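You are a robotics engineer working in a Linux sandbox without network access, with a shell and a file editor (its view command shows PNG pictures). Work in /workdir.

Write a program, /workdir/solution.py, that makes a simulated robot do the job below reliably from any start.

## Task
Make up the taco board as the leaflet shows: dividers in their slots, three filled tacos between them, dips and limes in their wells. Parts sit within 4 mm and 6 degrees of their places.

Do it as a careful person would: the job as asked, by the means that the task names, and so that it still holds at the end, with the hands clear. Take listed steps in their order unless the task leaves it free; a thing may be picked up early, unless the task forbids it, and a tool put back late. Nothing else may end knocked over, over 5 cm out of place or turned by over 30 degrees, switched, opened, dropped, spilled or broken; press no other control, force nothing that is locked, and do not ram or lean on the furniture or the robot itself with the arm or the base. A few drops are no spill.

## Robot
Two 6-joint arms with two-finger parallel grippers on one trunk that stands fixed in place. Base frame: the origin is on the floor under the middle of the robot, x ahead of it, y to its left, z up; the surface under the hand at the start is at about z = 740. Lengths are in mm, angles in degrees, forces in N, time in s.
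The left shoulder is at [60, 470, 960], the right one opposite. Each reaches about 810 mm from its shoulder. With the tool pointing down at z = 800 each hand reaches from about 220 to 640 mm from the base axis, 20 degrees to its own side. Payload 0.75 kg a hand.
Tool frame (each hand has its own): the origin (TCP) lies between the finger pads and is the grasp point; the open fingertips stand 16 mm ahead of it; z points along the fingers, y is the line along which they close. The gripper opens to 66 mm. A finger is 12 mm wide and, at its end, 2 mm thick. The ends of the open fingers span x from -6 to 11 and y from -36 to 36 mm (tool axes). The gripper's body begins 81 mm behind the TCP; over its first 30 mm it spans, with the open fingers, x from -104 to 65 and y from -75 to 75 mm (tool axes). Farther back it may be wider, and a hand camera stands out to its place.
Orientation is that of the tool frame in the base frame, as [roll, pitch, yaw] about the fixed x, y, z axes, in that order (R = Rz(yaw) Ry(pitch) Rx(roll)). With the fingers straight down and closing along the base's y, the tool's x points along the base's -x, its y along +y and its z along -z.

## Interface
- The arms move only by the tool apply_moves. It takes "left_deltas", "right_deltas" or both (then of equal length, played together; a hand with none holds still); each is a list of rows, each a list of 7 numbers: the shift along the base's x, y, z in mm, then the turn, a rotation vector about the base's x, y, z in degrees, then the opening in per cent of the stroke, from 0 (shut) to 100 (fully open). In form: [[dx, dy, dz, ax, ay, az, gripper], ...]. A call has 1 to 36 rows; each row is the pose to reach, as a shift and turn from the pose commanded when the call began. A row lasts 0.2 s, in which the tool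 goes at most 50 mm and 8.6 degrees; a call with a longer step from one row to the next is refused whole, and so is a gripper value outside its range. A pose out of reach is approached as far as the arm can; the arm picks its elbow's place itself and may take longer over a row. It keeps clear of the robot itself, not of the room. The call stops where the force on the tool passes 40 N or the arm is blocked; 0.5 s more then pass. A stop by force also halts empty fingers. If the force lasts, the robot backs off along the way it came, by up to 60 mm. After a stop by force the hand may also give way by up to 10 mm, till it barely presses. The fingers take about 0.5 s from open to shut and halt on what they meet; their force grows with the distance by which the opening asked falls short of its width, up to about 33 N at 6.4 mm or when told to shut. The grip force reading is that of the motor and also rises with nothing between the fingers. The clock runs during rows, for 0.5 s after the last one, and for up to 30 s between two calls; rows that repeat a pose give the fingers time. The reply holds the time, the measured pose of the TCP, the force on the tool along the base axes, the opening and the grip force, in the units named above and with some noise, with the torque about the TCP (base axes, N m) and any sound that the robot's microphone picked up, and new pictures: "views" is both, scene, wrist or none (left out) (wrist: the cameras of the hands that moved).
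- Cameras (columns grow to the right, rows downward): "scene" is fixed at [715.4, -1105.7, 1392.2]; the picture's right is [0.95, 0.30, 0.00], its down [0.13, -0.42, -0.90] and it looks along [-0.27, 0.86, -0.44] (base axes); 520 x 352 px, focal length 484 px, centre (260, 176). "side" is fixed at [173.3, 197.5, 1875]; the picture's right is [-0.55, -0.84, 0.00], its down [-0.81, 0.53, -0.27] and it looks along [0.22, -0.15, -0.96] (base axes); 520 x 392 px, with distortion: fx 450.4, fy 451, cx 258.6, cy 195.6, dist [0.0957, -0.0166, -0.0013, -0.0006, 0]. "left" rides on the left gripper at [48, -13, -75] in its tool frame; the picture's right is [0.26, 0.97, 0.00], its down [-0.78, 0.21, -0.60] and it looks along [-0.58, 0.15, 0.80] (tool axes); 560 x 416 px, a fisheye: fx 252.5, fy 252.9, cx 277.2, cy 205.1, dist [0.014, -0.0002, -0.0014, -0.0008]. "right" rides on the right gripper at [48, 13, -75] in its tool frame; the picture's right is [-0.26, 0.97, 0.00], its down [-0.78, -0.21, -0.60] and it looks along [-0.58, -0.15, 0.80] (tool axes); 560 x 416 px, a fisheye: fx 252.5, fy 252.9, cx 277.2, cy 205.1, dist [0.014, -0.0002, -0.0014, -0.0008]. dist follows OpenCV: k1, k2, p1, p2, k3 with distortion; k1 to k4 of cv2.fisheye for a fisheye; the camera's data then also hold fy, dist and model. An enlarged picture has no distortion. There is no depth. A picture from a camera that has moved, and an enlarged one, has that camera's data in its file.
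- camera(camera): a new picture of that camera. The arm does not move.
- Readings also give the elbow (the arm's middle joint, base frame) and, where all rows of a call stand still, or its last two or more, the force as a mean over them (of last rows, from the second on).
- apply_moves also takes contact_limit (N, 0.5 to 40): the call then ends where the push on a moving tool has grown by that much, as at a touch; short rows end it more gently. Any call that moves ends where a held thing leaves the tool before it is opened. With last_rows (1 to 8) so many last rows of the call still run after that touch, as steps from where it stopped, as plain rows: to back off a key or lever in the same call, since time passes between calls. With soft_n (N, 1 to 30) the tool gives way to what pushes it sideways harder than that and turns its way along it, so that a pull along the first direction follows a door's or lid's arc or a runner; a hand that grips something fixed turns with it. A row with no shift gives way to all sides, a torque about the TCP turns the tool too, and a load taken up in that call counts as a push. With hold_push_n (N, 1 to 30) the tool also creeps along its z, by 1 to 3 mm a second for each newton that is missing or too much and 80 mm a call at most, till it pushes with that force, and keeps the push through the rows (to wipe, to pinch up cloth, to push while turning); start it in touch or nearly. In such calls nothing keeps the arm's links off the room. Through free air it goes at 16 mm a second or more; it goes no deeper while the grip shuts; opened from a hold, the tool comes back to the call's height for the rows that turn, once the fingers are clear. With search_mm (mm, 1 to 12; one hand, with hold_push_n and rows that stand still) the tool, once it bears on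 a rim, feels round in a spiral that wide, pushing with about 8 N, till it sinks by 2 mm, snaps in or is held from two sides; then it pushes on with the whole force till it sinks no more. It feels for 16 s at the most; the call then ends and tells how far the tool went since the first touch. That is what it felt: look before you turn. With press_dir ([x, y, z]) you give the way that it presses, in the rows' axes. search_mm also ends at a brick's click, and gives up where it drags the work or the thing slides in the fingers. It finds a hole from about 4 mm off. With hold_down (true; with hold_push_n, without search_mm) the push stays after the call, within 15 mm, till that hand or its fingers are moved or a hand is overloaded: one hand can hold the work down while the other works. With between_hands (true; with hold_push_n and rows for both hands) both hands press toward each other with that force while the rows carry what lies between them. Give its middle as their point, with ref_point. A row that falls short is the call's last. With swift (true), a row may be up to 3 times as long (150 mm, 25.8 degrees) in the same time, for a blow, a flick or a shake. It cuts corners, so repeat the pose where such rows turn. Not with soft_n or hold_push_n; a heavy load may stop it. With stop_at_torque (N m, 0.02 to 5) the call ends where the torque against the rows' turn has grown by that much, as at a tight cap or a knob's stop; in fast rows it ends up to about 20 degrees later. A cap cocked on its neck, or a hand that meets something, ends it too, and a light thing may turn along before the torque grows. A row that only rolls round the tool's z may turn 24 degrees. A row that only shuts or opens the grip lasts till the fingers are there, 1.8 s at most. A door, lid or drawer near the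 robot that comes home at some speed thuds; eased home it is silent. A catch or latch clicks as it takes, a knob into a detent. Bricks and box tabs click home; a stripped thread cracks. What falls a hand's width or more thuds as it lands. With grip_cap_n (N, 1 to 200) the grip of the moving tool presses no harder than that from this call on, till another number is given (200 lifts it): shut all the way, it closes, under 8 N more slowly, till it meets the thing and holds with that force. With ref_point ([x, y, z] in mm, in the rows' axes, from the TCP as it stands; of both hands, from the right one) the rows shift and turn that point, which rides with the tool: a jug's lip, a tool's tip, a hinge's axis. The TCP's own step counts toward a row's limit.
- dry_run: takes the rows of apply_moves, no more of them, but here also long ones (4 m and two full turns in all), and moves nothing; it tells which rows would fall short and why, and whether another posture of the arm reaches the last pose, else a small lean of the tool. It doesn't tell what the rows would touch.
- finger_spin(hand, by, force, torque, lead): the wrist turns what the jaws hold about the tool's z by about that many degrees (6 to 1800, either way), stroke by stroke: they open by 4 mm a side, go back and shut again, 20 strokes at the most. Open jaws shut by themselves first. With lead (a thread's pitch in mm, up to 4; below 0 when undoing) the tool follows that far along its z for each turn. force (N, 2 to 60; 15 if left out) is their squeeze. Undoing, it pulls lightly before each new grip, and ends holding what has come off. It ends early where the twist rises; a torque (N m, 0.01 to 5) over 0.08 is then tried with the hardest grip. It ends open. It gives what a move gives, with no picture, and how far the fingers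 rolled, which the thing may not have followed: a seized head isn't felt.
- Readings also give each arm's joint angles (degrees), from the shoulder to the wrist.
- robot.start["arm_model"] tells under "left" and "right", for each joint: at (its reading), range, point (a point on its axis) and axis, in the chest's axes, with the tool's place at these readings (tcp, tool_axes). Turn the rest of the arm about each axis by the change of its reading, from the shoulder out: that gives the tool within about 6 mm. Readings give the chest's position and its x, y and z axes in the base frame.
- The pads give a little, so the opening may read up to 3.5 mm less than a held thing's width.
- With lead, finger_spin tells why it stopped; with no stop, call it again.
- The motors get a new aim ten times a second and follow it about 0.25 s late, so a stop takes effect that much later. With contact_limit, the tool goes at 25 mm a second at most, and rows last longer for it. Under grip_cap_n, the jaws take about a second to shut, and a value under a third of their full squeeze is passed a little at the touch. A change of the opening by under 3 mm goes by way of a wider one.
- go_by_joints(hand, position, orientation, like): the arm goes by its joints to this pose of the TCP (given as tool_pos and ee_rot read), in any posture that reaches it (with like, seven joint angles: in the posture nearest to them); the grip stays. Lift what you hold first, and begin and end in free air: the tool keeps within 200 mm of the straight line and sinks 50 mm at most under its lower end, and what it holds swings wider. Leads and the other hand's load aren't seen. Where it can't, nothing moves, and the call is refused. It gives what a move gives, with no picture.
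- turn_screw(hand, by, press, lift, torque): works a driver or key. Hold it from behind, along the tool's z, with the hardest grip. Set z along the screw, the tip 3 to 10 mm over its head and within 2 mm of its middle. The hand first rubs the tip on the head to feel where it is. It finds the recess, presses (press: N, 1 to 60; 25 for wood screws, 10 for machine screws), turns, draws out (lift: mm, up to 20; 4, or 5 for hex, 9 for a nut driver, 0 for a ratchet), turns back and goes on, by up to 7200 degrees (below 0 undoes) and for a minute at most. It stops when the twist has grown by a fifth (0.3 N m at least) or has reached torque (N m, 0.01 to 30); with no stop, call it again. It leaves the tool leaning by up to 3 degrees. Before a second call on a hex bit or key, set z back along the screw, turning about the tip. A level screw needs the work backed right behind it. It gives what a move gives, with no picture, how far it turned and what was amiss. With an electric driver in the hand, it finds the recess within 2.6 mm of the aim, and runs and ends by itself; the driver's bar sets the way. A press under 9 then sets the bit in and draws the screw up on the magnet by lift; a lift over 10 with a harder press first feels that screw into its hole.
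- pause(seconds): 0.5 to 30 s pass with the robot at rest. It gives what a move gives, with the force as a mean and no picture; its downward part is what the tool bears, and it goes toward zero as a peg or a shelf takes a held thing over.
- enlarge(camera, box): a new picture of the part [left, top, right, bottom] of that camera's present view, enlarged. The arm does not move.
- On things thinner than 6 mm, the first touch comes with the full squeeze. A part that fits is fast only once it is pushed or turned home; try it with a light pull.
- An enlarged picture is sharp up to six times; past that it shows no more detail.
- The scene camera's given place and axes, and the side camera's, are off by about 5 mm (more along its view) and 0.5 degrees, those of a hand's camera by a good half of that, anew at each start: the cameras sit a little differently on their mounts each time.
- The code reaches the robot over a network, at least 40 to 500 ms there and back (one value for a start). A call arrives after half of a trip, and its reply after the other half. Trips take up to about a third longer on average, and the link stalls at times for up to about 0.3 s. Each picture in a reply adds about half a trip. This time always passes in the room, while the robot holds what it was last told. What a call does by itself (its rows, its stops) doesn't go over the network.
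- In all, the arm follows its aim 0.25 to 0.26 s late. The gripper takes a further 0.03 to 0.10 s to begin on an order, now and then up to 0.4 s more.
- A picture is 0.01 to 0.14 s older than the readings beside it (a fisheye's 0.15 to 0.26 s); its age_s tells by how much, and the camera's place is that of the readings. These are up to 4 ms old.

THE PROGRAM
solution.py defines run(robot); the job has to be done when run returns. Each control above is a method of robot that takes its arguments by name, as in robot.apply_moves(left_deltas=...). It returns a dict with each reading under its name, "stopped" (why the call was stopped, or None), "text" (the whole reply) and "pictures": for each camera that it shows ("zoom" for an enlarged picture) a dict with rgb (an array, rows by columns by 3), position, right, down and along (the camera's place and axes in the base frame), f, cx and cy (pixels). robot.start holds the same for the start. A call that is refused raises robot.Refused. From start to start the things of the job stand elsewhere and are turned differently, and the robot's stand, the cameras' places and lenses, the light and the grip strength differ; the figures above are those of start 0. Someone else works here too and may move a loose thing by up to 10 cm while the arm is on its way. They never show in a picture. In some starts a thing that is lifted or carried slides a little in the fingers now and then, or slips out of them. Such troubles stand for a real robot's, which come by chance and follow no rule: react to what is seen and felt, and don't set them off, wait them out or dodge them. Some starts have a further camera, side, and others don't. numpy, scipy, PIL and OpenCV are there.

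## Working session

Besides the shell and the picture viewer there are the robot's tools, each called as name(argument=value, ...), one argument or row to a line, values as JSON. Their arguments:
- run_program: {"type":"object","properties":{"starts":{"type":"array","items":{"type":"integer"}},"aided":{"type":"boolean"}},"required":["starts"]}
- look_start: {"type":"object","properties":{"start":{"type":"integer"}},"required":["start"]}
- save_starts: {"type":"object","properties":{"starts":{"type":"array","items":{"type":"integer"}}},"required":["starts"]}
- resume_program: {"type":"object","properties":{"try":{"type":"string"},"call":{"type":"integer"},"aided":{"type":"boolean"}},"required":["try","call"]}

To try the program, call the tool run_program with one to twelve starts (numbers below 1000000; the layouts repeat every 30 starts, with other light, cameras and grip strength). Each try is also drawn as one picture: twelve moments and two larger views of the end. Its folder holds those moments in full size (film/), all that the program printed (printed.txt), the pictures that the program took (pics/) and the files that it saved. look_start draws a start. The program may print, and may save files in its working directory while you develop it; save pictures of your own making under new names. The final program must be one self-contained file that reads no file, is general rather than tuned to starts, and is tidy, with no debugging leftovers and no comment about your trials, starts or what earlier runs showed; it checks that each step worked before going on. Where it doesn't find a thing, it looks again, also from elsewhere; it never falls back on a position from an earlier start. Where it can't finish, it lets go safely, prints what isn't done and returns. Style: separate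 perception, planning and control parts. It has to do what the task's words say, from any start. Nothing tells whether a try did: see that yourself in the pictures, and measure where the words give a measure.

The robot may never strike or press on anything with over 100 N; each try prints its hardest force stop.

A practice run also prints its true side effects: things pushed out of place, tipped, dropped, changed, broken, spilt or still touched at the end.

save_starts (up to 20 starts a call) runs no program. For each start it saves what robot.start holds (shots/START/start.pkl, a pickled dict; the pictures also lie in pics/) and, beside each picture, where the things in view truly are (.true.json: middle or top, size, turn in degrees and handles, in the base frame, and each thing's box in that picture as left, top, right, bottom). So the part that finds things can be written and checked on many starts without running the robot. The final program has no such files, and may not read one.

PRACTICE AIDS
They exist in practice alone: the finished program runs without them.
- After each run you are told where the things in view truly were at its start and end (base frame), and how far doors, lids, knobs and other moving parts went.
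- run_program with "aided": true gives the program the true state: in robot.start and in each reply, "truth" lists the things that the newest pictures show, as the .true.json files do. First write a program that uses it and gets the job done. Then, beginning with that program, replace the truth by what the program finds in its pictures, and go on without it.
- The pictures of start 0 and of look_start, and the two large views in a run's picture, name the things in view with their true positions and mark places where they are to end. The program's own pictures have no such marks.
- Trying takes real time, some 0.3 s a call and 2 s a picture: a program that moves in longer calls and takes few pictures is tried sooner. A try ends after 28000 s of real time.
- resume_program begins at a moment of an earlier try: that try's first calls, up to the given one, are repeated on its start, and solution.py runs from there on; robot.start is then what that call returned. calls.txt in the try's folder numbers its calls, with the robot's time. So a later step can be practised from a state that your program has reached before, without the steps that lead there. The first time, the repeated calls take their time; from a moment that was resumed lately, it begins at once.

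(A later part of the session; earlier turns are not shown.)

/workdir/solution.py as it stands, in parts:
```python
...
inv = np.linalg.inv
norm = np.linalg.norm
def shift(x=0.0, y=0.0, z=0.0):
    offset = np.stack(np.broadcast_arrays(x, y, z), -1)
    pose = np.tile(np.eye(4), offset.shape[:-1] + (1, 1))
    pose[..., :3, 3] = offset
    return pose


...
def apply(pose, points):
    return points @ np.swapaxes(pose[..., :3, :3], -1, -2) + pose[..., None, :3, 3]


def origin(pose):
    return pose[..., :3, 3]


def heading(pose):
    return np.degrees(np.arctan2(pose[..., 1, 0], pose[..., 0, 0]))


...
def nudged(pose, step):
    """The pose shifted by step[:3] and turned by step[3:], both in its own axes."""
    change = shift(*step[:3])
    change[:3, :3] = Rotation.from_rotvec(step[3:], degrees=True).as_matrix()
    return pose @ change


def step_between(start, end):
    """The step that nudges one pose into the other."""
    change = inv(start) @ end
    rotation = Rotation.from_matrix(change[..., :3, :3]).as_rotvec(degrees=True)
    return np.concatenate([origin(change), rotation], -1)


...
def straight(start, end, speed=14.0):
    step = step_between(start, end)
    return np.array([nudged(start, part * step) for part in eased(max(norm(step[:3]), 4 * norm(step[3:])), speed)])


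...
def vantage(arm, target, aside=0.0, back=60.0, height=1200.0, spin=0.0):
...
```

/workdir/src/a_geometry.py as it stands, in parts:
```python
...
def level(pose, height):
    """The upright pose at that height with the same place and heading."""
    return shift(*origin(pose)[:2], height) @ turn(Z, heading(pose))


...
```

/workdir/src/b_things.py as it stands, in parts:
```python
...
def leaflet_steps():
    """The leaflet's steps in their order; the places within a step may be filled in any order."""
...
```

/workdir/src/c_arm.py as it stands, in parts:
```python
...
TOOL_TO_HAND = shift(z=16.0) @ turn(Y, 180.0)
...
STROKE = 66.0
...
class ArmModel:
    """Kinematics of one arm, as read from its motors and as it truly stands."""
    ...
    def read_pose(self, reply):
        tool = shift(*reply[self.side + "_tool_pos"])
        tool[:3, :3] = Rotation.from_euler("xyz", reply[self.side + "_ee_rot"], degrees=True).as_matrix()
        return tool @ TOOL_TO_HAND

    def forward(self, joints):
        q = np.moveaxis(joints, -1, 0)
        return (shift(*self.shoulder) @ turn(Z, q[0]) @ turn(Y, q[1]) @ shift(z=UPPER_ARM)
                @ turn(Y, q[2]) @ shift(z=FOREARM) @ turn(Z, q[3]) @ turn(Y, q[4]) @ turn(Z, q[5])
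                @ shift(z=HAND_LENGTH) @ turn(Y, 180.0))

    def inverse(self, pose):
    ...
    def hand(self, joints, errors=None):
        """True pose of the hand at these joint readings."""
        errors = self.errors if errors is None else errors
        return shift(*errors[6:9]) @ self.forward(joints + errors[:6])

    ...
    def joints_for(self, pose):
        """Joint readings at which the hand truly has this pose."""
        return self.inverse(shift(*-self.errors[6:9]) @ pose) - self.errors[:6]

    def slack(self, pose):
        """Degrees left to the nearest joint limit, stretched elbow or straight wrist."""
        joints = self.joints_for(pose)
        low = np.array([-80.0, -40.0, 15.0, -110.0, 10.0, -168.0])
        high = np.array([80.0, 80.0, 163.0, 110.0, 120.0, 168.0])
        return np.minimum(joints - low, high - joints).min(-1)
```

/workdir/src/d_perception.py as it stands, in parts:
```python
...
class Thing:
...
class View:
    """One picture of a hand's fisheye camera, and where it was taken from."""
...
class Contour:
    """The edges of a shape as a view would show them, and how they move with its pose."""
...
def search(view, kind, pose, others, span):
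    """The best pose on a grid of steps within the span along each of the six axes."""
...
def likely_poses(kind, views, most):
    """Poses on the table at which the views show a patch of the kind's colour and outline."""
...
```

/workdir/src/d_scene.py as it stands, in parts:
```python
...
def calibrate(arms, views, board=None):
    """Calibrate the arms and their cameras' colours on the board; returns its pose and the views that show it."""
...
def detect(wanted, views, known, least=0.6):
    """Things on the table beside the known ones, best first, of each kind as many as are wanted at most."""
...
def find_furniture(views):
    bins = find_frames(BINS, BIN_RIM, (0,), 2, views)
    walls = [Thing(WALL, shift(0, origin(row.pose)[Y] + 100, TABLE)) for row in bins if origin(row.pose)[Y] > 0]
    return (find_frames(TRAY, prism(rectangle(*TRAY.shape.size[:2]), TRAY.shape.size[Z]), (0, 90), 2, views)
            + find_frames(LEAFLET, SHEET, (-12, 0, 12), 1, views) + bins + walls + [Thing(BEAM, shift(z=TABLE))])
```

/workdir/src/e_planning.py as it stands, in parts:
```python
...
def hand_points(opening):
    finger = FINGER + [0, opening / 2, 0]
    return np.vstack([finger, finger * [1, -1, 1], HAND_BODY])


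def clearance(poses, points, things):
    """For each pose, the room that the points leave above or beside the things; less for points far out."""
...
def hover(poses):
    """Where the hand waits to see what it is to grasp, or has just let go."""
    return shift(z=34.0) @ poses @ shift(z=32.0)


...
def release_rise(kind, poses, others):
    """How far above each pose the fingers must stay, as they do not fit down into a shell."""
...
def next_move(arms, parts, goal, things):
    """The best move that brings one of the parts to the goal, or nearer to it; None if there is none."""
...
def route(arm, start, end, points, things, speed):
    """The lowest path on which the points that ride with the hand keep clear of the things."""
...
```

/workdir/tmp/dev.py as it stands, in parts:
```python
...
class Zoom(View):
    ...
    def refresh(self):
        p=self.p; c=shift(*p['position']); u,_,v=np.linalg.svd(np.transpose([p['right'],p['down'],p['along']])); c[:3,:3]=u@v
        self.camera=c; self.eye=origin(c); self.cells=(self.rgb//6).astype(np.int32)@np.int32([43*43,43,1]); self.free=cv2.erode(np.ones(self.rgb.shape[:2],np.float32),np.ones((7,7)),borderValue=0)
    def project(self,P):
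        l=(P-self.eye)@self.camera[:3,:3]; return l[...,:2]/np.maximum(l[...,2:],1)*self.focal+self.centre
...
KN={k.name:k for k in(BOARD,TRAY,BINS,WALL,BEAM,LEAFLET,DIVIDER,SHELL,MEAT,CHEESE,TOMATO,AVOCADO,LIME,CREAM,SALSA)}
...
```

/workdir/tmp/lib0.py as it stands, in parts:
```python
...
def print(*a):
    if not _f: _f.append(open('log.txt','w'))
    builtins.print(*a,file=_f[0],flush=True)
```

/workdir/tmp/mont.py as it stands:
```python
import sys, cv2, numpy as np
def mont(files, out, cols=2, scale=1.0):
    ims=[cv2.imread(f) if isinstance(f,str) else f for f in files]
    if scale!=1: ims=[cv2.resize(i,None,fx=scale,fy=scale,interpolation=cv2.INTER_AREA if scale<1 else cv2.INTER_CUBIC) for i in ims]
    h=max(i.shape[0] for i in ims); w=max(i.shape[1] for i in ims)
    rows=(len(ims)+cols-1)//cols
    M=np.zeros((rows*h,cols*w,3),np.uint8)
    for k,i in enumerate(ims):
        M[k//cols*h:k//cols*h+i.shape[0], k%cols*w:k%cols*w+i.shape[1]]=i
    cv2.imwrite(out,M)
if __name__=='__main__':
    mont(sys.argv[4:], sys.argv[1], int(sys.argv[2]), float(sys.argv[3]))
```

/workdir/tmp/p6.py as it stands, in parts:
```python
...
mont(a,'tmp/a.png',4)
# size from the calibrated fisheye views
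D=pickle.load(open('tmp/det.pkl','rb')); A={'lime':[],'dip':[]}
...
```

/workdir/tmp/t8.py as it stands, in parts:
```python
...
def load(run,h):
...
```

```bash
cd /workdir; cat > src/f_control.py <<'EOF'


# =============================================================================
# Control
# =============================================================================

class Drive:
    """Moves one arm along paths of true hand poses, making up for sag and joint friction.

    A joint stands still until its order lies beyond a certain play, so each order leads
    its joint by that play.  A Kalman filter learns from the readings what is left over:
    the offset of the robot's commanded pose, more sag, more play, and the load's weight.
    """

    ROW_SHIFT, ROW_TURN, MOST_ROWS = 48.0, 8.3, 36
    OFFSET, SAG, PLAY, LOAD = slice(0, 6), slice(6, 12), slice(12, 18), slice(18, 19)
    SOFTNESS = np.degrees([1, 1, 1, 4, 4, 4]) / 140e3
    NOISE = np.array([0.35] * 3 + [0.16] * 3)

    def __init__(self, robot, model):
        self.robot, self.model, self.side = robot, model, model.side
        self.grip = STROKE
        self.sense, self.learnt = np.zeros(6), np.zeros(19)
        self.doubt = np.diag([1.5, 1.5, 2.0, 0.4, 0.4, 0.3] + [0.02, 0.1, 0.1, 0.05, 0.05, 0.02]
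                             + [0.03, 0.08, 0.05, 0.04, 0.04, 0.04] + [0.0]) ** 2
        self._read(robot.start)
        self.order = self._order_for(self.joints) + [0, 0.31, 0.07, 0, 0, 0]

    @property
    def pose(self):
        return self.model.hand(self.joints)

    def follow(self, *legs, openings=None, look=False, free=True):
        """Go along the legs, each with its opening; free says that the hand is to end without touching."""
        rows, joints, travel = [], self.joints, np.zeros(6)
        for leg, opening in zip(legs, openings or [self.grip] * len(legs)):
            aims = self.model.joints_for(leg)
            for index, aim in enumerate(aims):
                ahead = aims[index:] - joints
                ahead = ahead[(abs(ahead) > 0.025).argmax(0), range(6)]
                sense = np.where(abs(ahead) > 0.025, np.sign(ahead), self.sense if index else 0)
                changed, self.sense = sense != self.sense, sense
                if index == 0 and changed.any():
                    rows.append(np.append(self._order_for(joints), opening))
                travel = np.where(changed, 0, travel) + abs(aim - joints)
                joints = aim
                rows.append(np.append(self._order_for(joints), opening))
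        self._send(rows + rows[-1:] * (2 if look else 1), look)
        if free and not self.stopped and abs(self.joints - joints).max() < 1.2:
            self._learn((travel > 0.15) & (self.sense != 0))

    def set_fingers(self, opening, force=None):
        self._send([np.append(self.order, opening)] * 3, **({} if force is None else {"grip_cap_n": force}))

    def expect_load(self, weight):
        self._forget(self.LOAD, 0.5 * weight)
        self.learnt[self.LOAD] = weight

    def feel_for_hole(self):
        self._send([np.append(self.order, self.grip)] * 2, hold_push_n=7, search_mm=3, press_dir=[0, 0, -1])
        self._start_afresh(4.0)

    def _tool(self, joints):
        return self.model.forward(joints) @ inv(TOOL_TO_HAND)

    def _jacobian(self, joints):
        """The tool's shift in the base's axes and turn in its own, for a degree of each joint."""
        here, moved = self._tool(joints), self._tool(joints + 0.01 * np.eye(6))
        return np.hstack([origin(moved) - origin(here), step_between(here, moved)[:, 3:]]).T / 0.01

    def _effects(self, jacobian):
        """What each state of the filter adds to the orders."""
        return np.column_stack([-inv(jacobian), np.eye(6), np.diag(self.sense), np.degrees(jacobian[Z]) * self.SOFTNESS])

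    def _order_for(self, joints):
        angles = np.radians([joints[1], joints[1] + joints[2], joints[3], joints[4]])
        (upper, fore, twist, bend), cos = np.sin(angles), np.cos(angles)
        sag = [0, 0.1 + 1.05 * upper + 0.66 * fore, 0.39 * fore - 0.02, -0.64 * fore * twist * bend,
               0.31 * (cos[1] * bend + fore * cos[2] * cos[3]), 0]
        play = [0.14, 0.76 + 0.57 * upper, 0.35, 0.08, 0.15, 0.13]
        return joints - sag + self.sense * play + self._effects(self._jacobian(joints)) @ self.learnt

    def _learn(self, moved):
        effects = self._effects(self._jacobian(self.joints))[moved]
        noise = effects[:, self.OFFSET] * self.NOISE
        self.doubt[self.SAG, self.SAG] += np.diag([0.004, 0.02, 0.015, 0.01, 0.01, 0.005]) ** 2
        spread = effects @ self.doubt @ effects.T + noise @ noise.T + 0.03 ** 2 * np.eye(len(effects))
        surprise = (self.order - self._order_for(self.joints))[moved]
        gain = self.doubt @ effects.T @ inv(spread) / max(1.0, surprise @ inv(spread) @ surprise / 20)
        self.learnt += gain @ surprise
        self.doubt -= gain @ effects @ self.doubt
        offset = self.learnt[self.OFFSET]
        tool = shift(*offset[:3]) @ nudged(self._tool(self.order), offset * [0, 0, 0, 1, 1, 1])
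        self.order, self.learnt[self.OFFSET] = self.model.inverse(tool @ TOOL_TO_HAND), 0

    def _forget(self, states, spread):
        self.doubt[states], self.doubt[:, states] = 0, 0
        self.doubt[states, states] = np.diag(np.atleast_1d(spread)) ** 2

    def _start_afresh(self, doubt):
        """After a stop the robot commands the pose at which it stands."""
        self.order, self.sense = self.joints, np.zeros(6)
        self._forget(self.OFFSET, doubt * np.array([1, 1, 1, 0.2, 0.2, 0.2]))

    def _read(self, reply):
        self.joints = self.model.inverse(self.model.read_pose(reply))
        self.opening = reply[self.side + "_opening"]
        self.stopped = reply.get("stopped")
        self.picture = (reply.get("pictures") or {}).get(self.side)

    def _send(self, aims, look=False, **options):
        rows, last = [], self.order
        for *order, opening in aims:
            step = step_between(self._tool(last), self._tool(np.array(order)))
            pieces = int(max(norm(step[:3]) / self.ROW_SHIFT, norm(step[3:]) / self.ROW_TURN)) + 1
            rows += [np.append(row, opening) for row in np.linspace(last, order, pieces + (pieces > 2) + 1)[1:]]
            last = np.array(order)
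        for first in range(0, len(rows), self.MOST_ROWS):
            batch = np.array(rows[first:first + self.MOST_ROWS])
            start, poses = self._tool(self.order), self._tool(batch[:, :6])
            turns = Rotation.from_matrix(poses[:, :3, :3] @ start[:3, :3].T).as_rotvec(degrees=True)
            deltas = np.column_stack([origin(poses) - origin(start), turns, np.minimum(batch[:, 6] / STROKE, 1) * 100])
            views = "wrist" if look and first + self.MOST_ROWS >= len(rows) else "none"
            self._read(self.robot.apply_moves(**{self.side + "_deltas": deltas.tolist()}, views=views, **options))
            self.order, self.grip = batch[-1, :6], batch[-1, 6]
            if self.stopped:
                self._start_afresh(1.0)
                return
EOF
cat >> src/d_scene.py <<'EOF'


class Scene:
    """What is known to stand on the table, kept up to date from the views."""

    def __init__(self, board, furniture):
        self.board, self.furniture = Thing(BOARD, board), furniture
        self.loose, self.placed = [], {}

    def things(self, *without):
        return [thing for thing in [self.board, *self.furniture, *self.loose, *self.placed.values()]
                if thing not in without]

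    def locate(self, part, view):
        """A standing part near its known pose, as this view has it; None if it isn't there."""
        kind, others, spin = part.kind, self.things(part), 1.0 if part.kind.period else 1e-3
        start = search(view, kind, part.pose, others, [8, 8, 0, 0, 0, 6 * bool(kind.period)])
        match = fit(view, kind, start, others, [8, 8, 3, 0.2, 0.2, 6 * spin], part.pose, (5.0, 3.5, 2.5, 2.0))
        sketch("locate", view, kind, part.pose, match, others)  #DEV
        return match.pose if match.quality > 0.55 and match.support > 0.33 and match.share > 0.5 else None

    def locate_held(self, kind, pose, view):
        """A part in the fingers near the given pose; it may have slid."""
        spin = 1.0 if kind.period else 1e-3
        firm = fit(view, kind, pose, [], [1.5, 0.8, 1.0, 0.3, 0.4, 1.0 * spin], reaches=(5.0, 3.5, 2.5))
        start = search(view, kind, pose, [], [8, 0, 6, 0, 0, 0])
        slid = fit(view, kind, start, [], [8, 1, 6, 0.5, 4, 3 * spin], pose, (8.0, 5.0, 3.5, 2.5))
        match = slid if slid.support > firm.support + 0.07 else firm
        sketch("held" + ("-slid" if match is slid else ""), view, kind, pose, match, [])  #DEV
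        return match.pose if match.support > 0.22 else None

    def locate_board(self, view, held=()):
        """The board as this view has it."""
        others = self.things(self.board) + list(held)
        match = fit(view, BOARD, self.board.pose, others, [1.0, 1.0, 0.6, 0.1, 0.1, 0.25], reaches=(5.0, 3.5, 2.5))
        sketch("board", view, BOARD, self.board.pose, match, others)  #DEV
        return match.pose
EOF
cat > src/g_job.py <<'EOF'


# =============================================================================
# The job
# =============================================================================

class Setback(Exception):
    """A step did not work, and the job goes on from a new look."""


class Job:
    CALIBRATION_VIEWS = [(0, 60, 1220, 30), (22, 130, 1120, 110), (0, 230, 1090, 20), (-12, 130, 1120, -70),
                         (0, 0, 1120, -110)]
    SURVEY = {"left": [(290, 60, 30), (620, 130, 25), (520, 330, 15), (540, 560, -10), (330, 600, -20), (310, 330, 20)],
              "right": [(290, -80, 30), (500, -150, 25), (720, -230, 15), (520, -400, 5), (320, -400, 10)]}

    def __init__(self, robot):
        self.arms = [ArmModel(side, robot.start) for side in ("right", "left")]
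        self.drives = {arm: Drive(robot, arm) for arm in self.arms}
        self.parked = set()
        self.steps = leaflet_steps()
        self.scene = None

    def view(self, arm):
        drive = self.drives[arm]
        return View(arm, drive.joints, drive.opening, drive.picture)

    def travel(self, arm, goal, look=False):
        drive = self.drives[arm]
        things = self.scene.things() if self.scene else []
        drive.follow(route(arm, drive.pose, goal, hand_points(STROKE), things, 45.0), openings=[STROKE], look=look)
        if drive.stopped:
            raise Setback(f"the {arm.side} arm was stopped on its way")
        return self.view(arm) if look else None

    def park(self, arm):
        if arm not in self.parked:
            self.travel(arm, shift(330, 470 * arm.sign, 960))
            self.parked.add(arm)

    def look(self, arm, pose):
        for other in self.arms:
            if other is not arm:
                self.park(other)
        self.parked.discard(arm)
        return self.travel(arm, pose, look=True)

    def survey(self):
        return [self.look(arm, vantage(arm, np.array([x, y, TABLE]), spin=spin))
                for arm in self.arms for x, y, spin in self.SURVEY[arm.side]]

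    def get_bearings(self):
        views = self.survey()
        middle = origin(likely_poses(BOARD, views, 1)[0]) + [0, 0, BOARD_TOP]
        close = [self.look(arm, vantage(arm, middle, *how)) for arm in self.arms[::-1] for how in self.CALIBRATION_VIEWS]
        board, sighted = calibrate(self.arms, close)
        note("calibrated", len(sighted), origin(board), heading(board))  #DEV
        for view in views:
            view.refresh()
        self.scene = Scene(board, find_furniture(views + close))
        self.scene.loose = detect([place.kind for step in self.steps for place in step], views + close, self.scene.things())

    def pick(self, move):
        arm, part, drive = move.arm, move.part, self.drives[move.arm]
        view = self.look(arm, hover(part.pose @ move.grasp))
        seen = self.scene.locate(part, view)
        if seen is None:
            raise Setback(f"the {part.kind.name} is not where it was")
        seen = level(seen, origin(seen)[Z])
        aim = seen @ move.grasp
        above = shift(z=GRIPS[part.kind].depth + 18) @ aim
        drive.follow(straight(drive.pose, above), straight(above, aim), openings=[move.opening] * 2)
        note("  at grasp", origin(drive.pose) - origin(aim), step_between(aim, drive.pose)[3:])  #DEV
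        held = inv(drive.pose) @ seen
        drive.set_fingers(0.0, GRIPS[part.kind].force)
        note("  gripped", drive.opening)  #DEV
        if abs(drive.opening - GRIPS[part.kind].width) > 6:
            raise Setback(f"the fingers missed the {part.kind.name}")
        drive.expect_load(0.4)
        self.scene.loose.remove(part)
        offset = origin(inv(held))
        grasp = move.grasp.copy()
        grasp[:3, 3] = offset - grasp[:3, Y] * (grasp[:3, Y] @ (offset - origin(grasp)))
        return inv(grasp)

    def carry(self, move, held):
        arm, kind, drive = move.arm, move.part.kind, self.drives[move.arm]
        things = self.scene.things()
        points = np.vstack([hand_points(drive.opening), apply(held, kind.shape.points[::3])])
        aim = move.goal @ inv(held)
        rises = np.arange(12, 90, 3)
        over = shift(z=rises[np.argmax(clearance(shift(z=rises) @ aim, points, things) > 11)]) @ aim
        lifted = shift(z=26) @ drive.pose
        drive.follow(straight(drive.pose, lifted), route(arm, lifted, over, points, things, 38.0), look=move.final)
        note("  carried", origin(drive.pose) - origin(over), drive.opening, drive.stopped)  #DEV
        if drive.stopped:
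            raise Setback(f"the {kind.name} slipped")

    def put(self, move, held, place):
        arm, kind, drive = move.arm, move.part.kind, self.drives[move.arm]
        goal = move.goal
        if move.final:
            view = self.view(arm)
            seen = self.scene.locate_held(kind, drive.pose @ held, view)
            if seen is not None:
                held = inv(drive.pose) @ seen
            goal = self.scene.locate_board(view, [Thing(kind, drive.pose @ held)]) @ inv(self.scene.board.pose) @ goal
        aim = goal @ inv(held)
        rise = release_rise(kind, aim[None], self.scene.things())[0]
        aim = shift(z=min(rise, 36) or -0.7) @ aim
        sunk = max(BOARD_TOP - origin(place.pose)[Z], 0) if move.final else 0
        for hop in range(4):
            above = shift(z=sunk + 4 if sunk else origin(drive.pose)[Z] - origin(aim)[Z] - 5) @ aim
            drive.follow(straight(drive.pose, above))
            note("  above", origin(drive.pose) - origin(above), step_between(above, drive.pose)[3:])  #DEV
            drive.follow(straight(drive.pose, aim), free=False)
            note("  down", rise, origin(drive.pose) - origin(aim), step_between(aim, drive.pose)[3:])  #DEV
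            if not sunk or origin(drive.pose)[Z] - origin(aim)[Z] < sunk - 3:
                break
        else:
            drive.feel_for_hole()
            note("  felt", origin(drive.pose) - origin(aim), step_between(aim, drive.pose)[3:])  #DEV
        opening = GRIPS[kind].width + (RELEASE_GAP if rise else 8)
        drive.set_fingers(opening)
        drive.expect_load(0.0)
        move.part.pose = move.goal
        up = shift(z=26) @ drive.pose
        drive.follow(straight(drive.pose, up), straight(up, hover(drive.pose)), openings=[opening, STROKE], look=move.final)
        if move.final:
            self.scene.placed[place] = move.part
            self.scene.locate(move.part, self.view(arm))
        else:
            self.scene.loose.append(move.part)

    def fill(self, place):
        for attempt in range(3):
            parts = [part for part in self.scene.loose if part.kind is place.kind]
            move = next_move(self.arms, parts, self.scene.board.pose @ place.pose, self.scene.things()) if parts else None
            if move is None:
                return
            note("move", place.kind.name, move.arm.side, move.final, move.cost, move.opening, origin(move.part.pose), origin(move.goal), Rotation.from_matrix(move.grasp[:3, :3]).as_euler("ZXY", True))  #DEV
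            try:
                held = self.pick(move)
                self.carry(move, held)
                self.put(move, held, place)
            except Setback as setback:
                print(setback)
                return
            if place in self.scene.placed:
                return

    def run(self):
        self.get_bearings()
        for step in self.steps:
            for place in step:
                self.fill(place)
        for arm in self.arms:
            self.park(arm)


def run(robot):
    Job(robot).run()
EOF
cat > src/z_dev.py <<'EOF'


import pickle, time
np.set_printoptions(precision=1, suppress=True, linewidth=200)
_OUT = open("log.txt", "w"); _PK = open("views.pkl", "wb"); _S = dict(n=0, t=0, truth=None, k=0)
def note(*a):
    print(f"[{_S['n']} {_S['t']:.0f}s]", *[round(float(x), 2) if isinstance(x, (float, np.floating)) else x for x in a], file=_OUT, flush=True)
def sketch(tag, view, kind, expected, match, others):
    _S["k"] += 1
    note(f"   #{_S['k']}", tag, kind.name, step_between(expected, match.pose), match.support, match.colour, match.share)
    pickle.dump(dict(k=_S["k"], n=view.n, tag=tag, side=view.arm.side, errors=view.arm.errors, balance=view.arm.balance, kind=kind.name,
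                     expected=expected, pose=match.pose, support=match.support, others=[(t.kind.name, t.pose) for t in others]), _PK); _PK.flush()
_read0, _view0, _run0 = Drive._read, View.__init__, run
def _read(self, reply):
    _read0(self, reply); _S["t"] = reply["time"]; _S["truth"] = reply.get("truth")
    if reply["time"] > 0: _S["n"] += 1
    heard = [l for l in reply.get("text", "").splitlines() if not l.startswith(("time", "left_", "right_", "chest"))]
    if reply.get("stopped") or any(w in l for l in heard for w in ("sound", "heard", "short", "felt", "touch")): note("  !!", " / ".join(heard)[:500])
def _view(self, arm, joints, opening, picture):
    _view0(self, arm, joints, opening, picture); self.n = _S["n"]
    pickle.dump(dict(tag="view", n=self.n, side=arm.side, joints=joints, opening=opening, picture=dict(picture), truth=_S["truth"]), _PK)
Drive._read, View.__init__ = _read, _view
def run(robot):
    pickle.dump({k: v for k, v in robot.start.items()}, _PK); t0 = time.time()
    try: _run0(robot)
    finally: note("end; wall", time.time() - t0, "cpu", time.process_time()); _PK.flush()
EOF
cat > build.sh <<'EOF'
#!/bin/bash
cd /workdir
if [ "$1" = final ]; then cat src/[a-y]_*.py | grep -v '#DEV' > solution.py; else cat src/[a-z]_*.py > solution.py; fi
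python3 -m py_compile solution.py && wc -l solution.py
EOF
chmod +x build.sh; sed -i 's/high = np.array(\[80.0, 80.0,/high = np.array([80.0, 80.5,/' src/c_arm.py; echo 'def sketch(*a): pass' >> tmp/dev.py; ./build.sh
```

```text
1410 solution.py
```

run_program(
  starts=[3],
  aided=true,
)

```text
start 3: the program ran to its end; ended at 520 s after 133 calls; force stops 1, the hardest at 40 N; side effects: tb shell0 is still touched; tb shell1 is still touched; picture: runs/011_start3/film.png
truly, at the start (base frame, mm): taco board middle [413.0, 101.0, 752.0], turned -84.0 degrees; taco divider middle [341.0, 505.0, 766.0], turned 102.0 degrees; taco divider middle [309.0, 458.0, 766.0], turned -90.0 degrees; taco divider middle [333.0, 395.0, 766.0], turned 79.0 degrees; taco divider middle [309.0, 338.0, 766.0], turned -90.0 degrees; stand-up shell middle [469.0, 513.0, 774.0], turned -90.0 degrees; taco meat portion middle [656.0, -209.0, 750.0], turned -25.0 degrees; cheese stick middle [320.0, -124.0, 750.0], turned -100.0 degrees; tomato slice middle [236.0, 199.0, 746.0], turned -167.0 degrees; stand-up shell middle [469.0, 428.0, 774.0], turned -90.0 degrees; taco meat portion middle [525.0, -315.0, 754.0], turned 0.0 degrees; cheese stick middle [379.0, -184.0, 750.0], turned -90.0 degrees; avocado slice middle [404.0, -418.0, 746.0], turned 44.0 degrees; stand-up shell middle [446.0, 331.0, 774.0], turned -92.0 degrees; taco meat portion middle [497.0, -240.0, 754.0], turned -90.0 degrees; cheese stick middle [379.0, -240.0, 750.0], turned -90.0 degrees
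truly, at the end (base frame, mm): taco board middle [413.0, 101.0, 752.0], turned -84.0 degrees; taco divider middle [439.0, 172.0, 776.0], turned 96.0 degrees; taco divider middle [445.0, 104.0, 776.0], turned -84.0 degrees; taco divider middle [432.0, 239.0, 776.0], turned 95.0 degrees; taco divider middle [452.0, 37.0, 776.0], turned -84.0 degrees; stand-up shell middle [317.0, 475.0, 970.0], turned -90.0 degrees; taco meat portion middle [656.0, -209.0, 750.0], turned -25.0 degrees; cheese stick middle [307.0, -123.0, 750.0], turned -102.0 degrees; tomato slice middle [236.0, 199.0, 746.0], turned -167.0 degrees; stand-up shell middle [337.0, -463.0, 948.0], turned -89.0 degrees; taco meat portion middle [393.0, 6.0, 774.0], turned -117.0 degrees; cheese stick middle [360.0, -504.0, 746.0], turned 111.0 degrees; avocado slice middle [403.0, -416.0, 746.0], turned 44.0 degrees; stand-up shell middle [446.0, 331.0, 774.0], turned -92.0 degrees; taco meat portion middle [280.0, 113.0, 750.0], turned -164.0 degrees; cheese stick middle [356.0, -225.0, 750.0], turned -72.0 degrees
the shell is not where it was
the fingers missed the meat
the fingers missed the meat
the cheese is not where it was
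the cheese is not where it was
the tomato slice is not where it was
the avocado slice is not where it was
the tomato slice is not where it was
the lime is not where it was
the lime is not where it was
the salsa dip is not where it was
the cream dip is not where it was
```

```bash
cd /workdir; grep -v found runs/011_start3/log.txt | cut -c1-200 | head -90; tail -1 runs/011_start3/log.txt
```

```text
[25 115s] calibrated 10 [417.5  93.7 740. ] 5.21
[25 115s] move divider left True 0.29 32.0 [339.8 388.6 744. ] [438.  232.2 750. ] [180.   0.   0.]
[28 139s]    #1 locate divider [-0.3  0.1 -1.1 -0.1 -0.  -0.2] 0.73 0.63 1.0
[29 143s]   at grasp [-0.5  0.6 -0.1] [ 0.2  0.2 -0. ]
[30 144s]   gripped 17.0
[31 149s]   carried [0.6 0.7 0.2] 17.0 None
[31 149s]    #2 held divider [-0.4 -0.2  1.3  0.  -0.1  0.1] 0.65 0.31 0.61
[31 149s]    #3 board board [ 0.3  0.8  0.3  0.   0.  -0.1] 0.71 0.54 0.23
[32 151s]   above [ 0.6  0.3 -0.2] [ 0.1 -0.3 -0.1]
[33 153s]   down 0.0 [ 0.3 -0.2  4.3] [-0.1 -0.5  0. ]
[35 159s]    #4 locate divider [-0.5 -0.2  2.5 -0.  -0.  -0.3] 0.9 0.51 0.59
[35 159s] move divider left True 0.31 32.0 [348.2 497.1 744. ] [444.2 164.4 750. ] [-0.  0.  0.]
[36 163s]    #5 locate divider [ 0.8  1.5 -0.9  0.1  0.   0. ] 0.84 0.69 1.0
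[37 167s]   at grasp [-1.6  0.8  0.2] [0.2 0.2 0.2]
[38 168s]   gripped 16.6
[39 175s]   carried [-0.  -0.1 -0.3] 16.6 None
[39 175s]    #6 held-slid divider [ 0.4 -0.   1.9 -0.  -0.1 -0.3] 0.65 0.39 0.58
[39 175s]    #7 board board [ 0.   0.6  0.4  0.   0.  -0. ] 0.63 0.51 0.3
[40 177s]   above [0.1 0.2 0.6] [ 0.1 -0.2 -0.1]
[41 179s]   down 0.0 [ 1.4 -0.3  4. ] [-0.1 -0.3 -0. ]
[43 184s]    #8 locate divider [ 1.7  0.1  2.5 -0.  -0.  -0. ] 0.88 0.48 0.59
[43 184s] move divider left True 0.36 32.0 [315.9 452.3 744. ] [450.4  96.7 750. ] [-0.  0.  0.]
[44 189s]    #9 locate divider [ 0.7 -0.6 -1.3  0.1  0.  -0.2] 0.87 0.75 1.0
[45 193s]   at grasp [-2.1  0.7 -0.4] [0.  0.3 0.4]
[46 194s]   gripped 17.2
[47 202s]   carried [-2.7  1.  -2.1] 17.1 None
[47 202s]    #10 held-slid divider [ 0.3  0.1  1.9  0.  -0.1 -0.5] 0.7 0.38 0.58
[47 202s]    #11 board board [ 0.1  0.1  0.5  0.  -0.   0.2] 0.61 0.37 0.26
[48 203s]   above [-1.   1.3 -0.6] [ 0.3  0.3 -0.1]
[49 205s]   down 0.0 [ 1.  -0.5  3.7] [ 0.1 -0.2 -0. ]
[51 211s]    #12 locate divider [ 1.1 -0.3  2.2 -0.   0.  -0.1] 0.87 0.51 0.59
[51 211s] move divider left True 0.6 32.0 [315.2 331.4 744. ] [456.6  29.  750. ] [-0.  0. -8.]
[52 215s]    #13 locate divider [ 1.2  0.2 -1.6  0.1  0.  -0.1] 0.81 0.64 1.0
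[53 219s]   at grasp [-0.3  0.5 -0.6] [0.3 0.  0.2]
[54 220s]   gripped 16.9
[55 226s]   carried [1.  0.  1.1] 16.9 None
[55 226s]    #14 held-slid divider [-0.1  0.1  1.4 -0.1  0.2 -0.2] 0.67 0.3 0.59
[55 226s]    #15 board board [ 0.5  0.5  0.4  0.1 -0.   0.1] 0.52 0.39 0.19
[56 228s]   above [ 1.4 -0.2  1.5] [-0.2 -0.4  0.1]
[57 230s]   down 0.0 [0.6 0.  3.6] [-0.3 -0.2  0.2]
[59 236s]    #16 locate divider [ 2.2  0.3  1.1 -0.   0.  -0.1] 0.72 0.41 0.6
[59 236s] move shell left True 0.28 65.0 [476.8 509.7 744. ] [441.1 198.3 764. ] [180.   0.   0.]
[60 242s]    #17 locate shell [-0.1  3.8  3.9 -0.   0.  -0.3] 0.34 0.93 1.0
[61 246s]   at grasp [-0.8  0.2  0.2] [0.1 0.2 0.3]
[62 248s]   gripped 49.8
[63 254s]   carried [-0.1 -1.   0.9] 49.5 None
[63 254s]    #18 held-slid shell [ 0.6 -0.5 -1.7 -0.8 -8.6  0.6] 0.46 0.77 0.84
[63 254s]    #19 board board [-0.7  0.3  0.1  0.   0.  -0.1] 0.69 0.04 0.15
[64 256s]   above [ 0.  -0.5  0.3] [-0.1  0.1  0.1]
[65 259s]   down 0.0 [ 0.2 -0.1  0.2] [-0.1 -0.1 -0.1]
[67 264s]    #20 locate shell [ 8.8  0.1  1.1 -0.1 -0.  -1.2] 0.39 0.92 1.0
[67 264s] move shell left True 0.29 65.0 [476.4 421.3 744. ] [447.3 130.6 764. ] [180.   0.   0.]
[68 268s]    #21 locate shell [ 0.9 -0.5 -0.7  0.1 -0.   1.6] 0.32 0.91 1.0
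[68 268s] move shell left True 0.33 65.0 [476.4 421.3 744. ] [453.5  62.9 764. ] [180.   0.  -8.]
[69 271s]    #22 locate shell [ 0.3  0.4  3.2 -0.1  0.  -0.2] 0.35 0.91 1.0
[70 275s]   at grasp [ 0.8 -0.3 -0.3] [ 0.   0.2 -0. ]
[71 277s]   gripped 49.5
[72 284s]   carried [ 0.3 -0.1  1. ] 49.5 None
[72 284s]    #23 held-slid shell [ 0.5 -0.7 -1.7 -0.9 -6.   0.5] 0.45 0.78 0.77
[72 284s]    #24 board board [-0.1  0.5  0.3  0.  -0.   0.1] 0.66 0.53 0.19
[73 286s]   above [0.8 0.  0.8] [ 0.1 -0.1 -0.1]
[74 289s]   down 0.0 [ 0.8 -0.1  2.6] [-0.  -0.2 -0.1]
[76 294s]    #25 locate shell [ 5.4 -0.2  1.2 -0.1 -0.  -0.5] 0.41 0.89 0.91
[76 294s] move meat right False 2.6 38.0 [ 497.  -249.6  744. ] [387.7   2.6 764. ] [-0.  0. -8.]
[78 306s]    #26 locate meat [-1.3  1.1 -3.3  0.   0.  -0.2] 0.6 0.85 0.55
[79 310s]   at grasp [-0.3  0.4 -0.3] [ 0.  -0.1 -0. ]
[80 311s]   gripped 24.0
[81 317s]   carried [-1.7 -0.4 -2.2] 24.0 None
[82 319s]   above [1.5 2.5 2.5] [ 0.4 -0.1 -0.1]
[83 320s]   down 0.0 [-0.3 -0.5 -1.2] [ 0.2 -0.1 -0.1]
[85 326s] move meat left True 1.86 38.0 [387.7   2.6 764. ] [441.1 198.3 766. ] [-0.  0. -8.]
[87 338s]    #27 locate meat [ 1.3 -1.2 -1.9 -0.   0.  -0.3] 0.56 0.74 0.57
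[88 342s]   at grasp [1.1 0.  0.2] [-0.1  0.1  0.2]
[89 343s]   gripped 24.1
[90 349s]   carried [0.3 1.8 0.4] 24.1 None
[90 349s]    #28 held meat [ 0.9  0.  -0.4  0.  -0.  -0.2] 0.45 0.9 0.68
[90 349s]    #29 board board [-0.5  0.4  0.7  0.  -0.   0.2] 0.69 0.17 0.14
[91 350s]   above [ 0.2  0.2 -0. ] [ 0.3  0.1 -0.2]
[92 353s]   down 28.12 [ 1.2 -0.2  0.9] [0.2 0.1 0. ]
[94 358s]    #30 locate meat [-0.3  3.7  3.  -0.  -0.  -1.1] 0.31 0.32 0.92
[94 358s] move meat right False 1.22 38.0 [ 520.4 -324.8  744. ] [387.7   2.6 764. ] [-0.  0.  0.]
[96 369s]    #31 locate meat [-0.6 -1.2 -1.2  0.   0.  -0. ] 0.55 0.68 0.96
[97 373s]   at grasp [ 0.1 -0.   0.2] [ 0.1 -0.2  0.1]
[98 374s]   gripped 24.2
[100 384s]   carried [-0.   1.3  1.9] 24.2 None
[101 386s]   above [1.1 1.8 1.5] [ 0.5 -0.2 -0.1]
[102 388s]   down 0.0 [ 0.3 -0.1  1.5] [ 0.4 -0.1  0.1]
[104 393s] move meat left True 0.36 38.0 [387.7   2.6 764. ] [447.3 130.6 766. ] [-0.  0. -8.]
[106 405s]    #32 locate meat [-1.6  5.1 -1.7  0.  -0.  -0.8] 0.39 0.28 0.96
[107 409s]   !! left joints allow a turn about the tool's z of: [200.0, -140.0] / stops so far: 1, the hardest at 40 N / stopped in row 15 (left hand): the force on the tool passed its limit at 40 N (
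[133 520s] end; wall 611.64 cpu 37.08
```

```bash
cd /workdir; cat >> tmp/dev.py <<'EOF'
def load_run(r):
    f=open(glob.glob(f'/workdir/runs/{r}*/views.pkl')[0],'rb'); st=pickle.load(f); V={}; S={}
    try:
        while True:
            d=pickle.load(f)
            if d['tag']=='view': V[d['n']]=d
            else: S[d['k']]=d
    except (EOFError,pickle.UnpicklingError): pass
    return st,V,S
def sk_view(st,V,s):
    a=ArmModel(s['side'],st); a.errors,a.balance=s['errors'],s['balance']; d=V[s['n']]; v=View(a,d['joints'],d['opening'],d['picture']); v.truth=d['truth']
    return v,KN[s['kind']],[Thing(KN[n],p) for n,p in s['others']]
def sk_draw(v,k,pose,oth,text,size=300):
    P=v.project(apply(pose,k.shape.corners)); r=min(max(np.ptp(P,axis=0).max()*1.25,120),416); c=np.clip((P.max(0)+P.min(0))/2,r/2,[560-r/2,416-r/2]); sc=size/r
    im=cv2.warpAffine(v.rgb[:,:,::-1],np.array([[sc,0,size/2-sc*c[0]],[0,sc,size/2-sc*c[1]]]),(size,size),flags=cv2.INTER_CUBIC); C=Contour(v,k,pose,oth)
    for p,o in zip(C.pixels,C.outline):
        x,y=np.round((p-c)*sc+size/2-.5).astype(int)
        if 0<=x<size and 0<=y<size: im[y:y+2,x:x+2]=(255,0,255) if o else (255,200,0)
    cv2.putText(im,text,(2,12),0,.42,(0,0,0),3); cv2.putText(im,text,(2,12),0,.42,(255,255,255),1); return im
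EOF
cat > tmp/sk.py <<'EOF'
from dev import *
ims=[]; size=int(os.environ.get('S',300))
for a in sys.argv[1:]:
    if '_' in a: st,V,S=load_run(a); continue
    if a[0]=='n': ims.append(cv2.resize(V[int(a[1:])]['picture']['rgb'][:,72:488,::-1],(size,size),interpolation=cv2.INTER_AREA)); continue
    s=S[int(a)]; v,k,oth=sk_view(st,V,s); ims.append(sk_draw(v,k,s['pose'],oth,f"#{a} {s['tag']} {s['support']:.2f}",size))
mont(ims,'tmp/a.png',min(len(ims),1800//size))
EOF
S=360 python3 tmp/sk.py 011_ 2 4 17 18 20 21 23 28 30 32; grep -v found runs/011_start3/log.txt | cut -c1-420 | sed -n 90,96p
```

```text
[107 409s]   !! left joints allow a turn about the tool's z of: [200.0, -140.0] / stops so far: 1, the hardest at 40 N / stopped in row 15 (left hand): the force on the tool passed its limit at 40 N (the readings are from after the stop); the commanded pose is now the measured one
[107 409s]   at grasp [  9.8 -15.4  56. ] [-2.4 -4.8 -0.1]
[108 410s]   gripped 0.0
[108 410s] move meat left True 1.93 38.0 [387.7   2.6 764. ] [453.5  62.9 766. ] [-0.  0. -8.]
[109 413s]    #33 locate meat [-0.7  3.7  1.3  0.   0.  -2.2] 0.36 0.38 1.0
[110 417s]   at grasp [  9.7 -12.7  52.7] [-2.1 -4.8  0.3]
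[111 419s]   gripped 0.2
```

View /workdir/tmp/a.png

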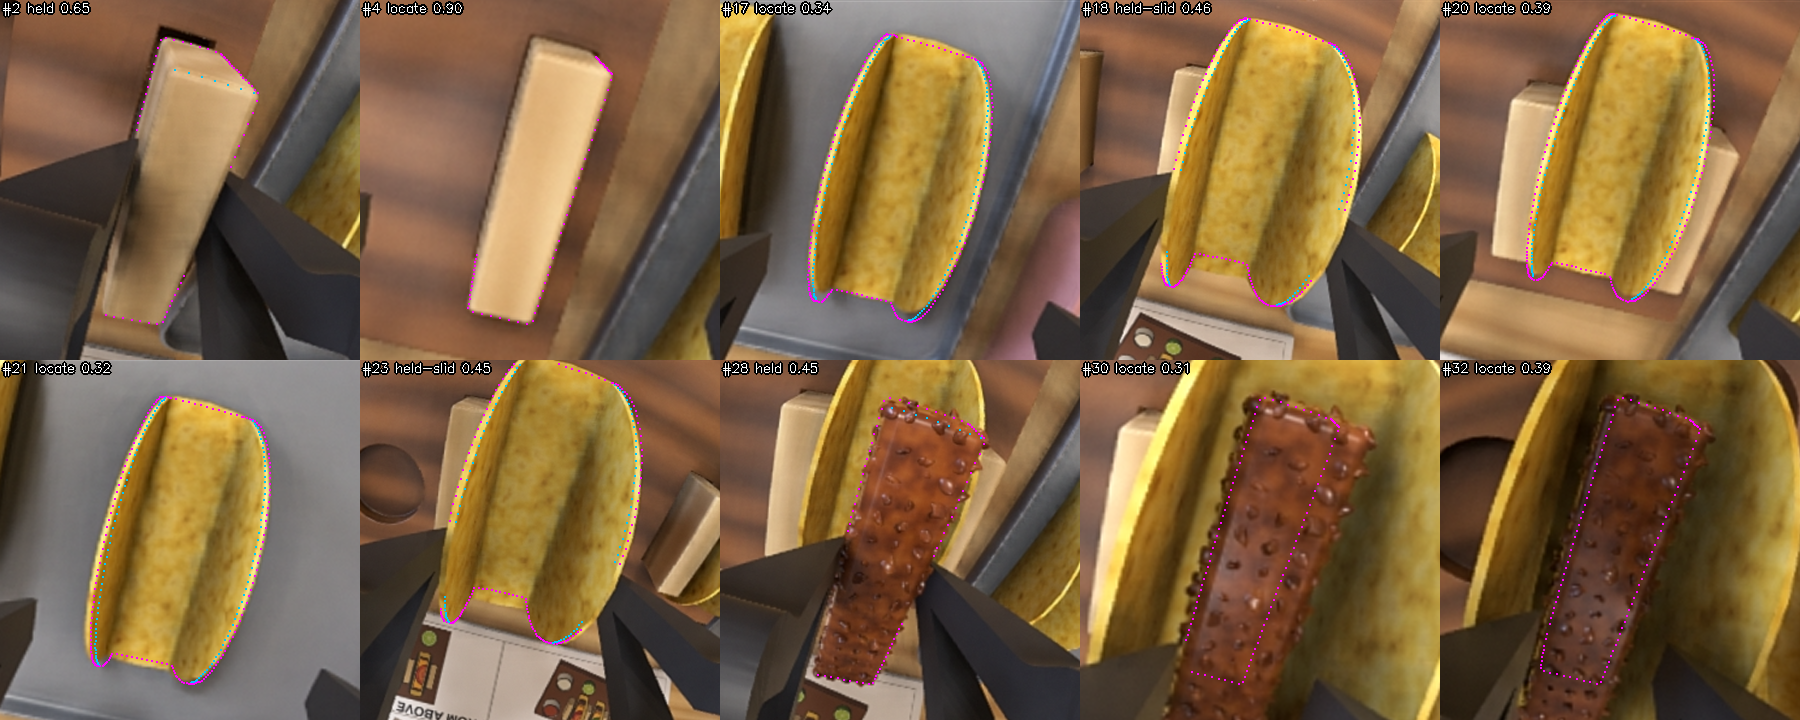

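```bash
cd /workdir; sed -n 90,95p runs/011_start3/calls.txt | cut -c1-200; cat > solution.py <<'EOF'
def run(robot):
    def mv(tag,dz,op,n=3,**k):
        r=robot.apply_moves(left_deltas=[[0,0,dz,0,0,0,op/.66]]*n,**k)
        t=[(x['name'][-6:],x['centre'],x['tilt']) for x in r.get('truth') or [] if abs(x['centre'][0]-440)<25 and abs(x['centre'][1]-205)<15] if k.get('views') else ''
        print(tag,r['left_tool_pos'],r['left_opening'],r['left_grip_force'],r['stopped'],t)
    mv('hold',0,0,1,views='wrist')
    mv('open27',0,27,views='wrist')
    mv('open5',0,60,5,grip_cap_n=5)
    for dz in(22,4,4,4):
        mv('close',0,22); mv('up',dz,22); mv('open',0,60,5)
    mv('close',0,22,views='wrist')
EOF
```

```text
90 348.6 s apply_moves
91 350.5 s apply_moves
92 352.7 s apply_moves
93 353.9 s apply_moves
94 357.9 s apply_moves
95 363.6 s apply_moves
```

resume_program(
  try="011_start3",
  call=92,
  aided=true,
)

```text
start 3: the program ran to its end; ended at 402 s after 16 calls; force stops 0; side effects: none; picture: runs/012_start3/film.png
truly, at the start (base frame, mm): taco board middle [413.0, 101.0, 752.0], turned -84.0 degrees; taco divider middle [341.0, 505.0, 766.0], turned 102.0 degrees; taco divider middle [309.0, 458.0, 766.0], turned -90.0 degrees; taco divider middle [333.0, 395.0, 766.0], turned 79.0 degrees; taco divider middle [309.0, 338.0, 766.0], turned -90.0 degrees; stand-up shell middle [469.0, 513.0, 774.0], turned -90.0 degrees; taco meat portion middle [656.0, -209.0, 750.0], turned -25.0 degrees; cheese stick middle [320.0, -124.0, 750.0], turned -100.0 degrees; tomato slice middle [236.0, 199.0, 746.0], turned -167.0 degrees; stand-up shell middle [469.0, 428.0, 774.0], turned -90.0 degrees; taco meat portion middle [525.0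, -315.0, 754.0], turned 0.0 degrees; cheese stick middle [379.0, -184.0, 750.0], turned -90.0 degrees; avocado slice middle [404.0, -418.0, 746.0], turned 44.0 degrees; stand-up shell middle [446.0, 331.0, 774.0], turned -92.0 degrees; taco meat portion middle [497.0, -240.0, 754.0], turned -90.0 degrees; cheese stick middle [379.0, -240.0, 750.0], turned -90.0 degrees
truly, at the end (base frame, mm): taco board middle [413.0, 101.0, 752.0], turned -84.0 degrees; taco divider middle [439.0, 172.0, 776.0], turned 96.0 degrees; taco divider middle [445.0, 104.0, 776.0], turned -84.0 degrees; taco divider middle [432.0, 240.0, 776.0], turned 95.0 degrees; taco divider middle [452.0, 37.0, 776.0], turned -84.0 degrees; stand-up shell middle [427.0, 208.0, 794.0], turned -85.0 degrees; taco meat portion middle [656.0, -209.0, 750.0], turned -25.0 degrees; cheese stick middle [320.0, -124.0, 750.0], turned -100.0 degrees; tomato slice middle [236.0, 199.0, 746.0], turned -167.0 degrees; stand-up shell middle [443.0, 70.0, 794.0], turned -84.0 degrees; taco meat portion middle [525.0, -315.0, 754.0], turned 0.0 degrees; cheese stick middle [379.0, -184.0, 750.0], turned -90.0 degrees; avocado slice middle [404.0, -418.0, 746.0], turned 44.0 degrees; stand-up shell middle [446.0, 331.0, 774.0], turned -92.0 degrees; taco meat portion middle [433.0, 209.0, 777.0], turned -85.0 degrees; cheese stick middle [379.0, -240.0, 750.0], turned -90.0 degrees
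hold [436.6, 207.2, 820.4] 24.1 16.8 None [(' shell', [427.0, 205.0, 794.0], 0), ('ortion', [435.0, 206.0, 807.0], 0)]
open27 [437.0, 207.2, 820.1] 24.7 0.0 None [(' shell', [427.0, 205.0, 793.0], 0), ('ortion', [435.0, 206.0, 798.0], 4)]
open5 [436.9, 207.1, 820.2] 25.0 0.0 None 
close [436.7, 207.2, 819.8] 21.9 0.1 None 
up [430.3, 212.0, 821.8] 21.9 0.0 None 
open [431.4, 211.2, 824.1] 27.2 0.1 None 
close [431.9, 211.7, 825.0] 22.2 0.1 None 
up [430.8, 212.5, 825.5] 22.2 0.0 None 
open [432.2, 211.8, 828.0] 30.3 0.1 None 
close [432.5, 211.4, 828.5] 23.4 0.0 None 
up [433.1, 211.3, 832.4] 22.8 0.0 None 
open [433.0, 210.8, 834.0] 35.9 0.0 None 
close [433.5, 210.9, 834.2] 22.4 0.1 None 
up [433.3, 211.1, 834.8] 22.4 0.1 None 
open [432.9, 211.0, 836.0] 38.6 0.0 None 
close [432.9, 211.2, 836.5] 23.1 0.2 None [(' shell', [427.0, 208.0, 794.0], 0), ('ortion', [433.0, 209.0, 777.0], 0)]
```

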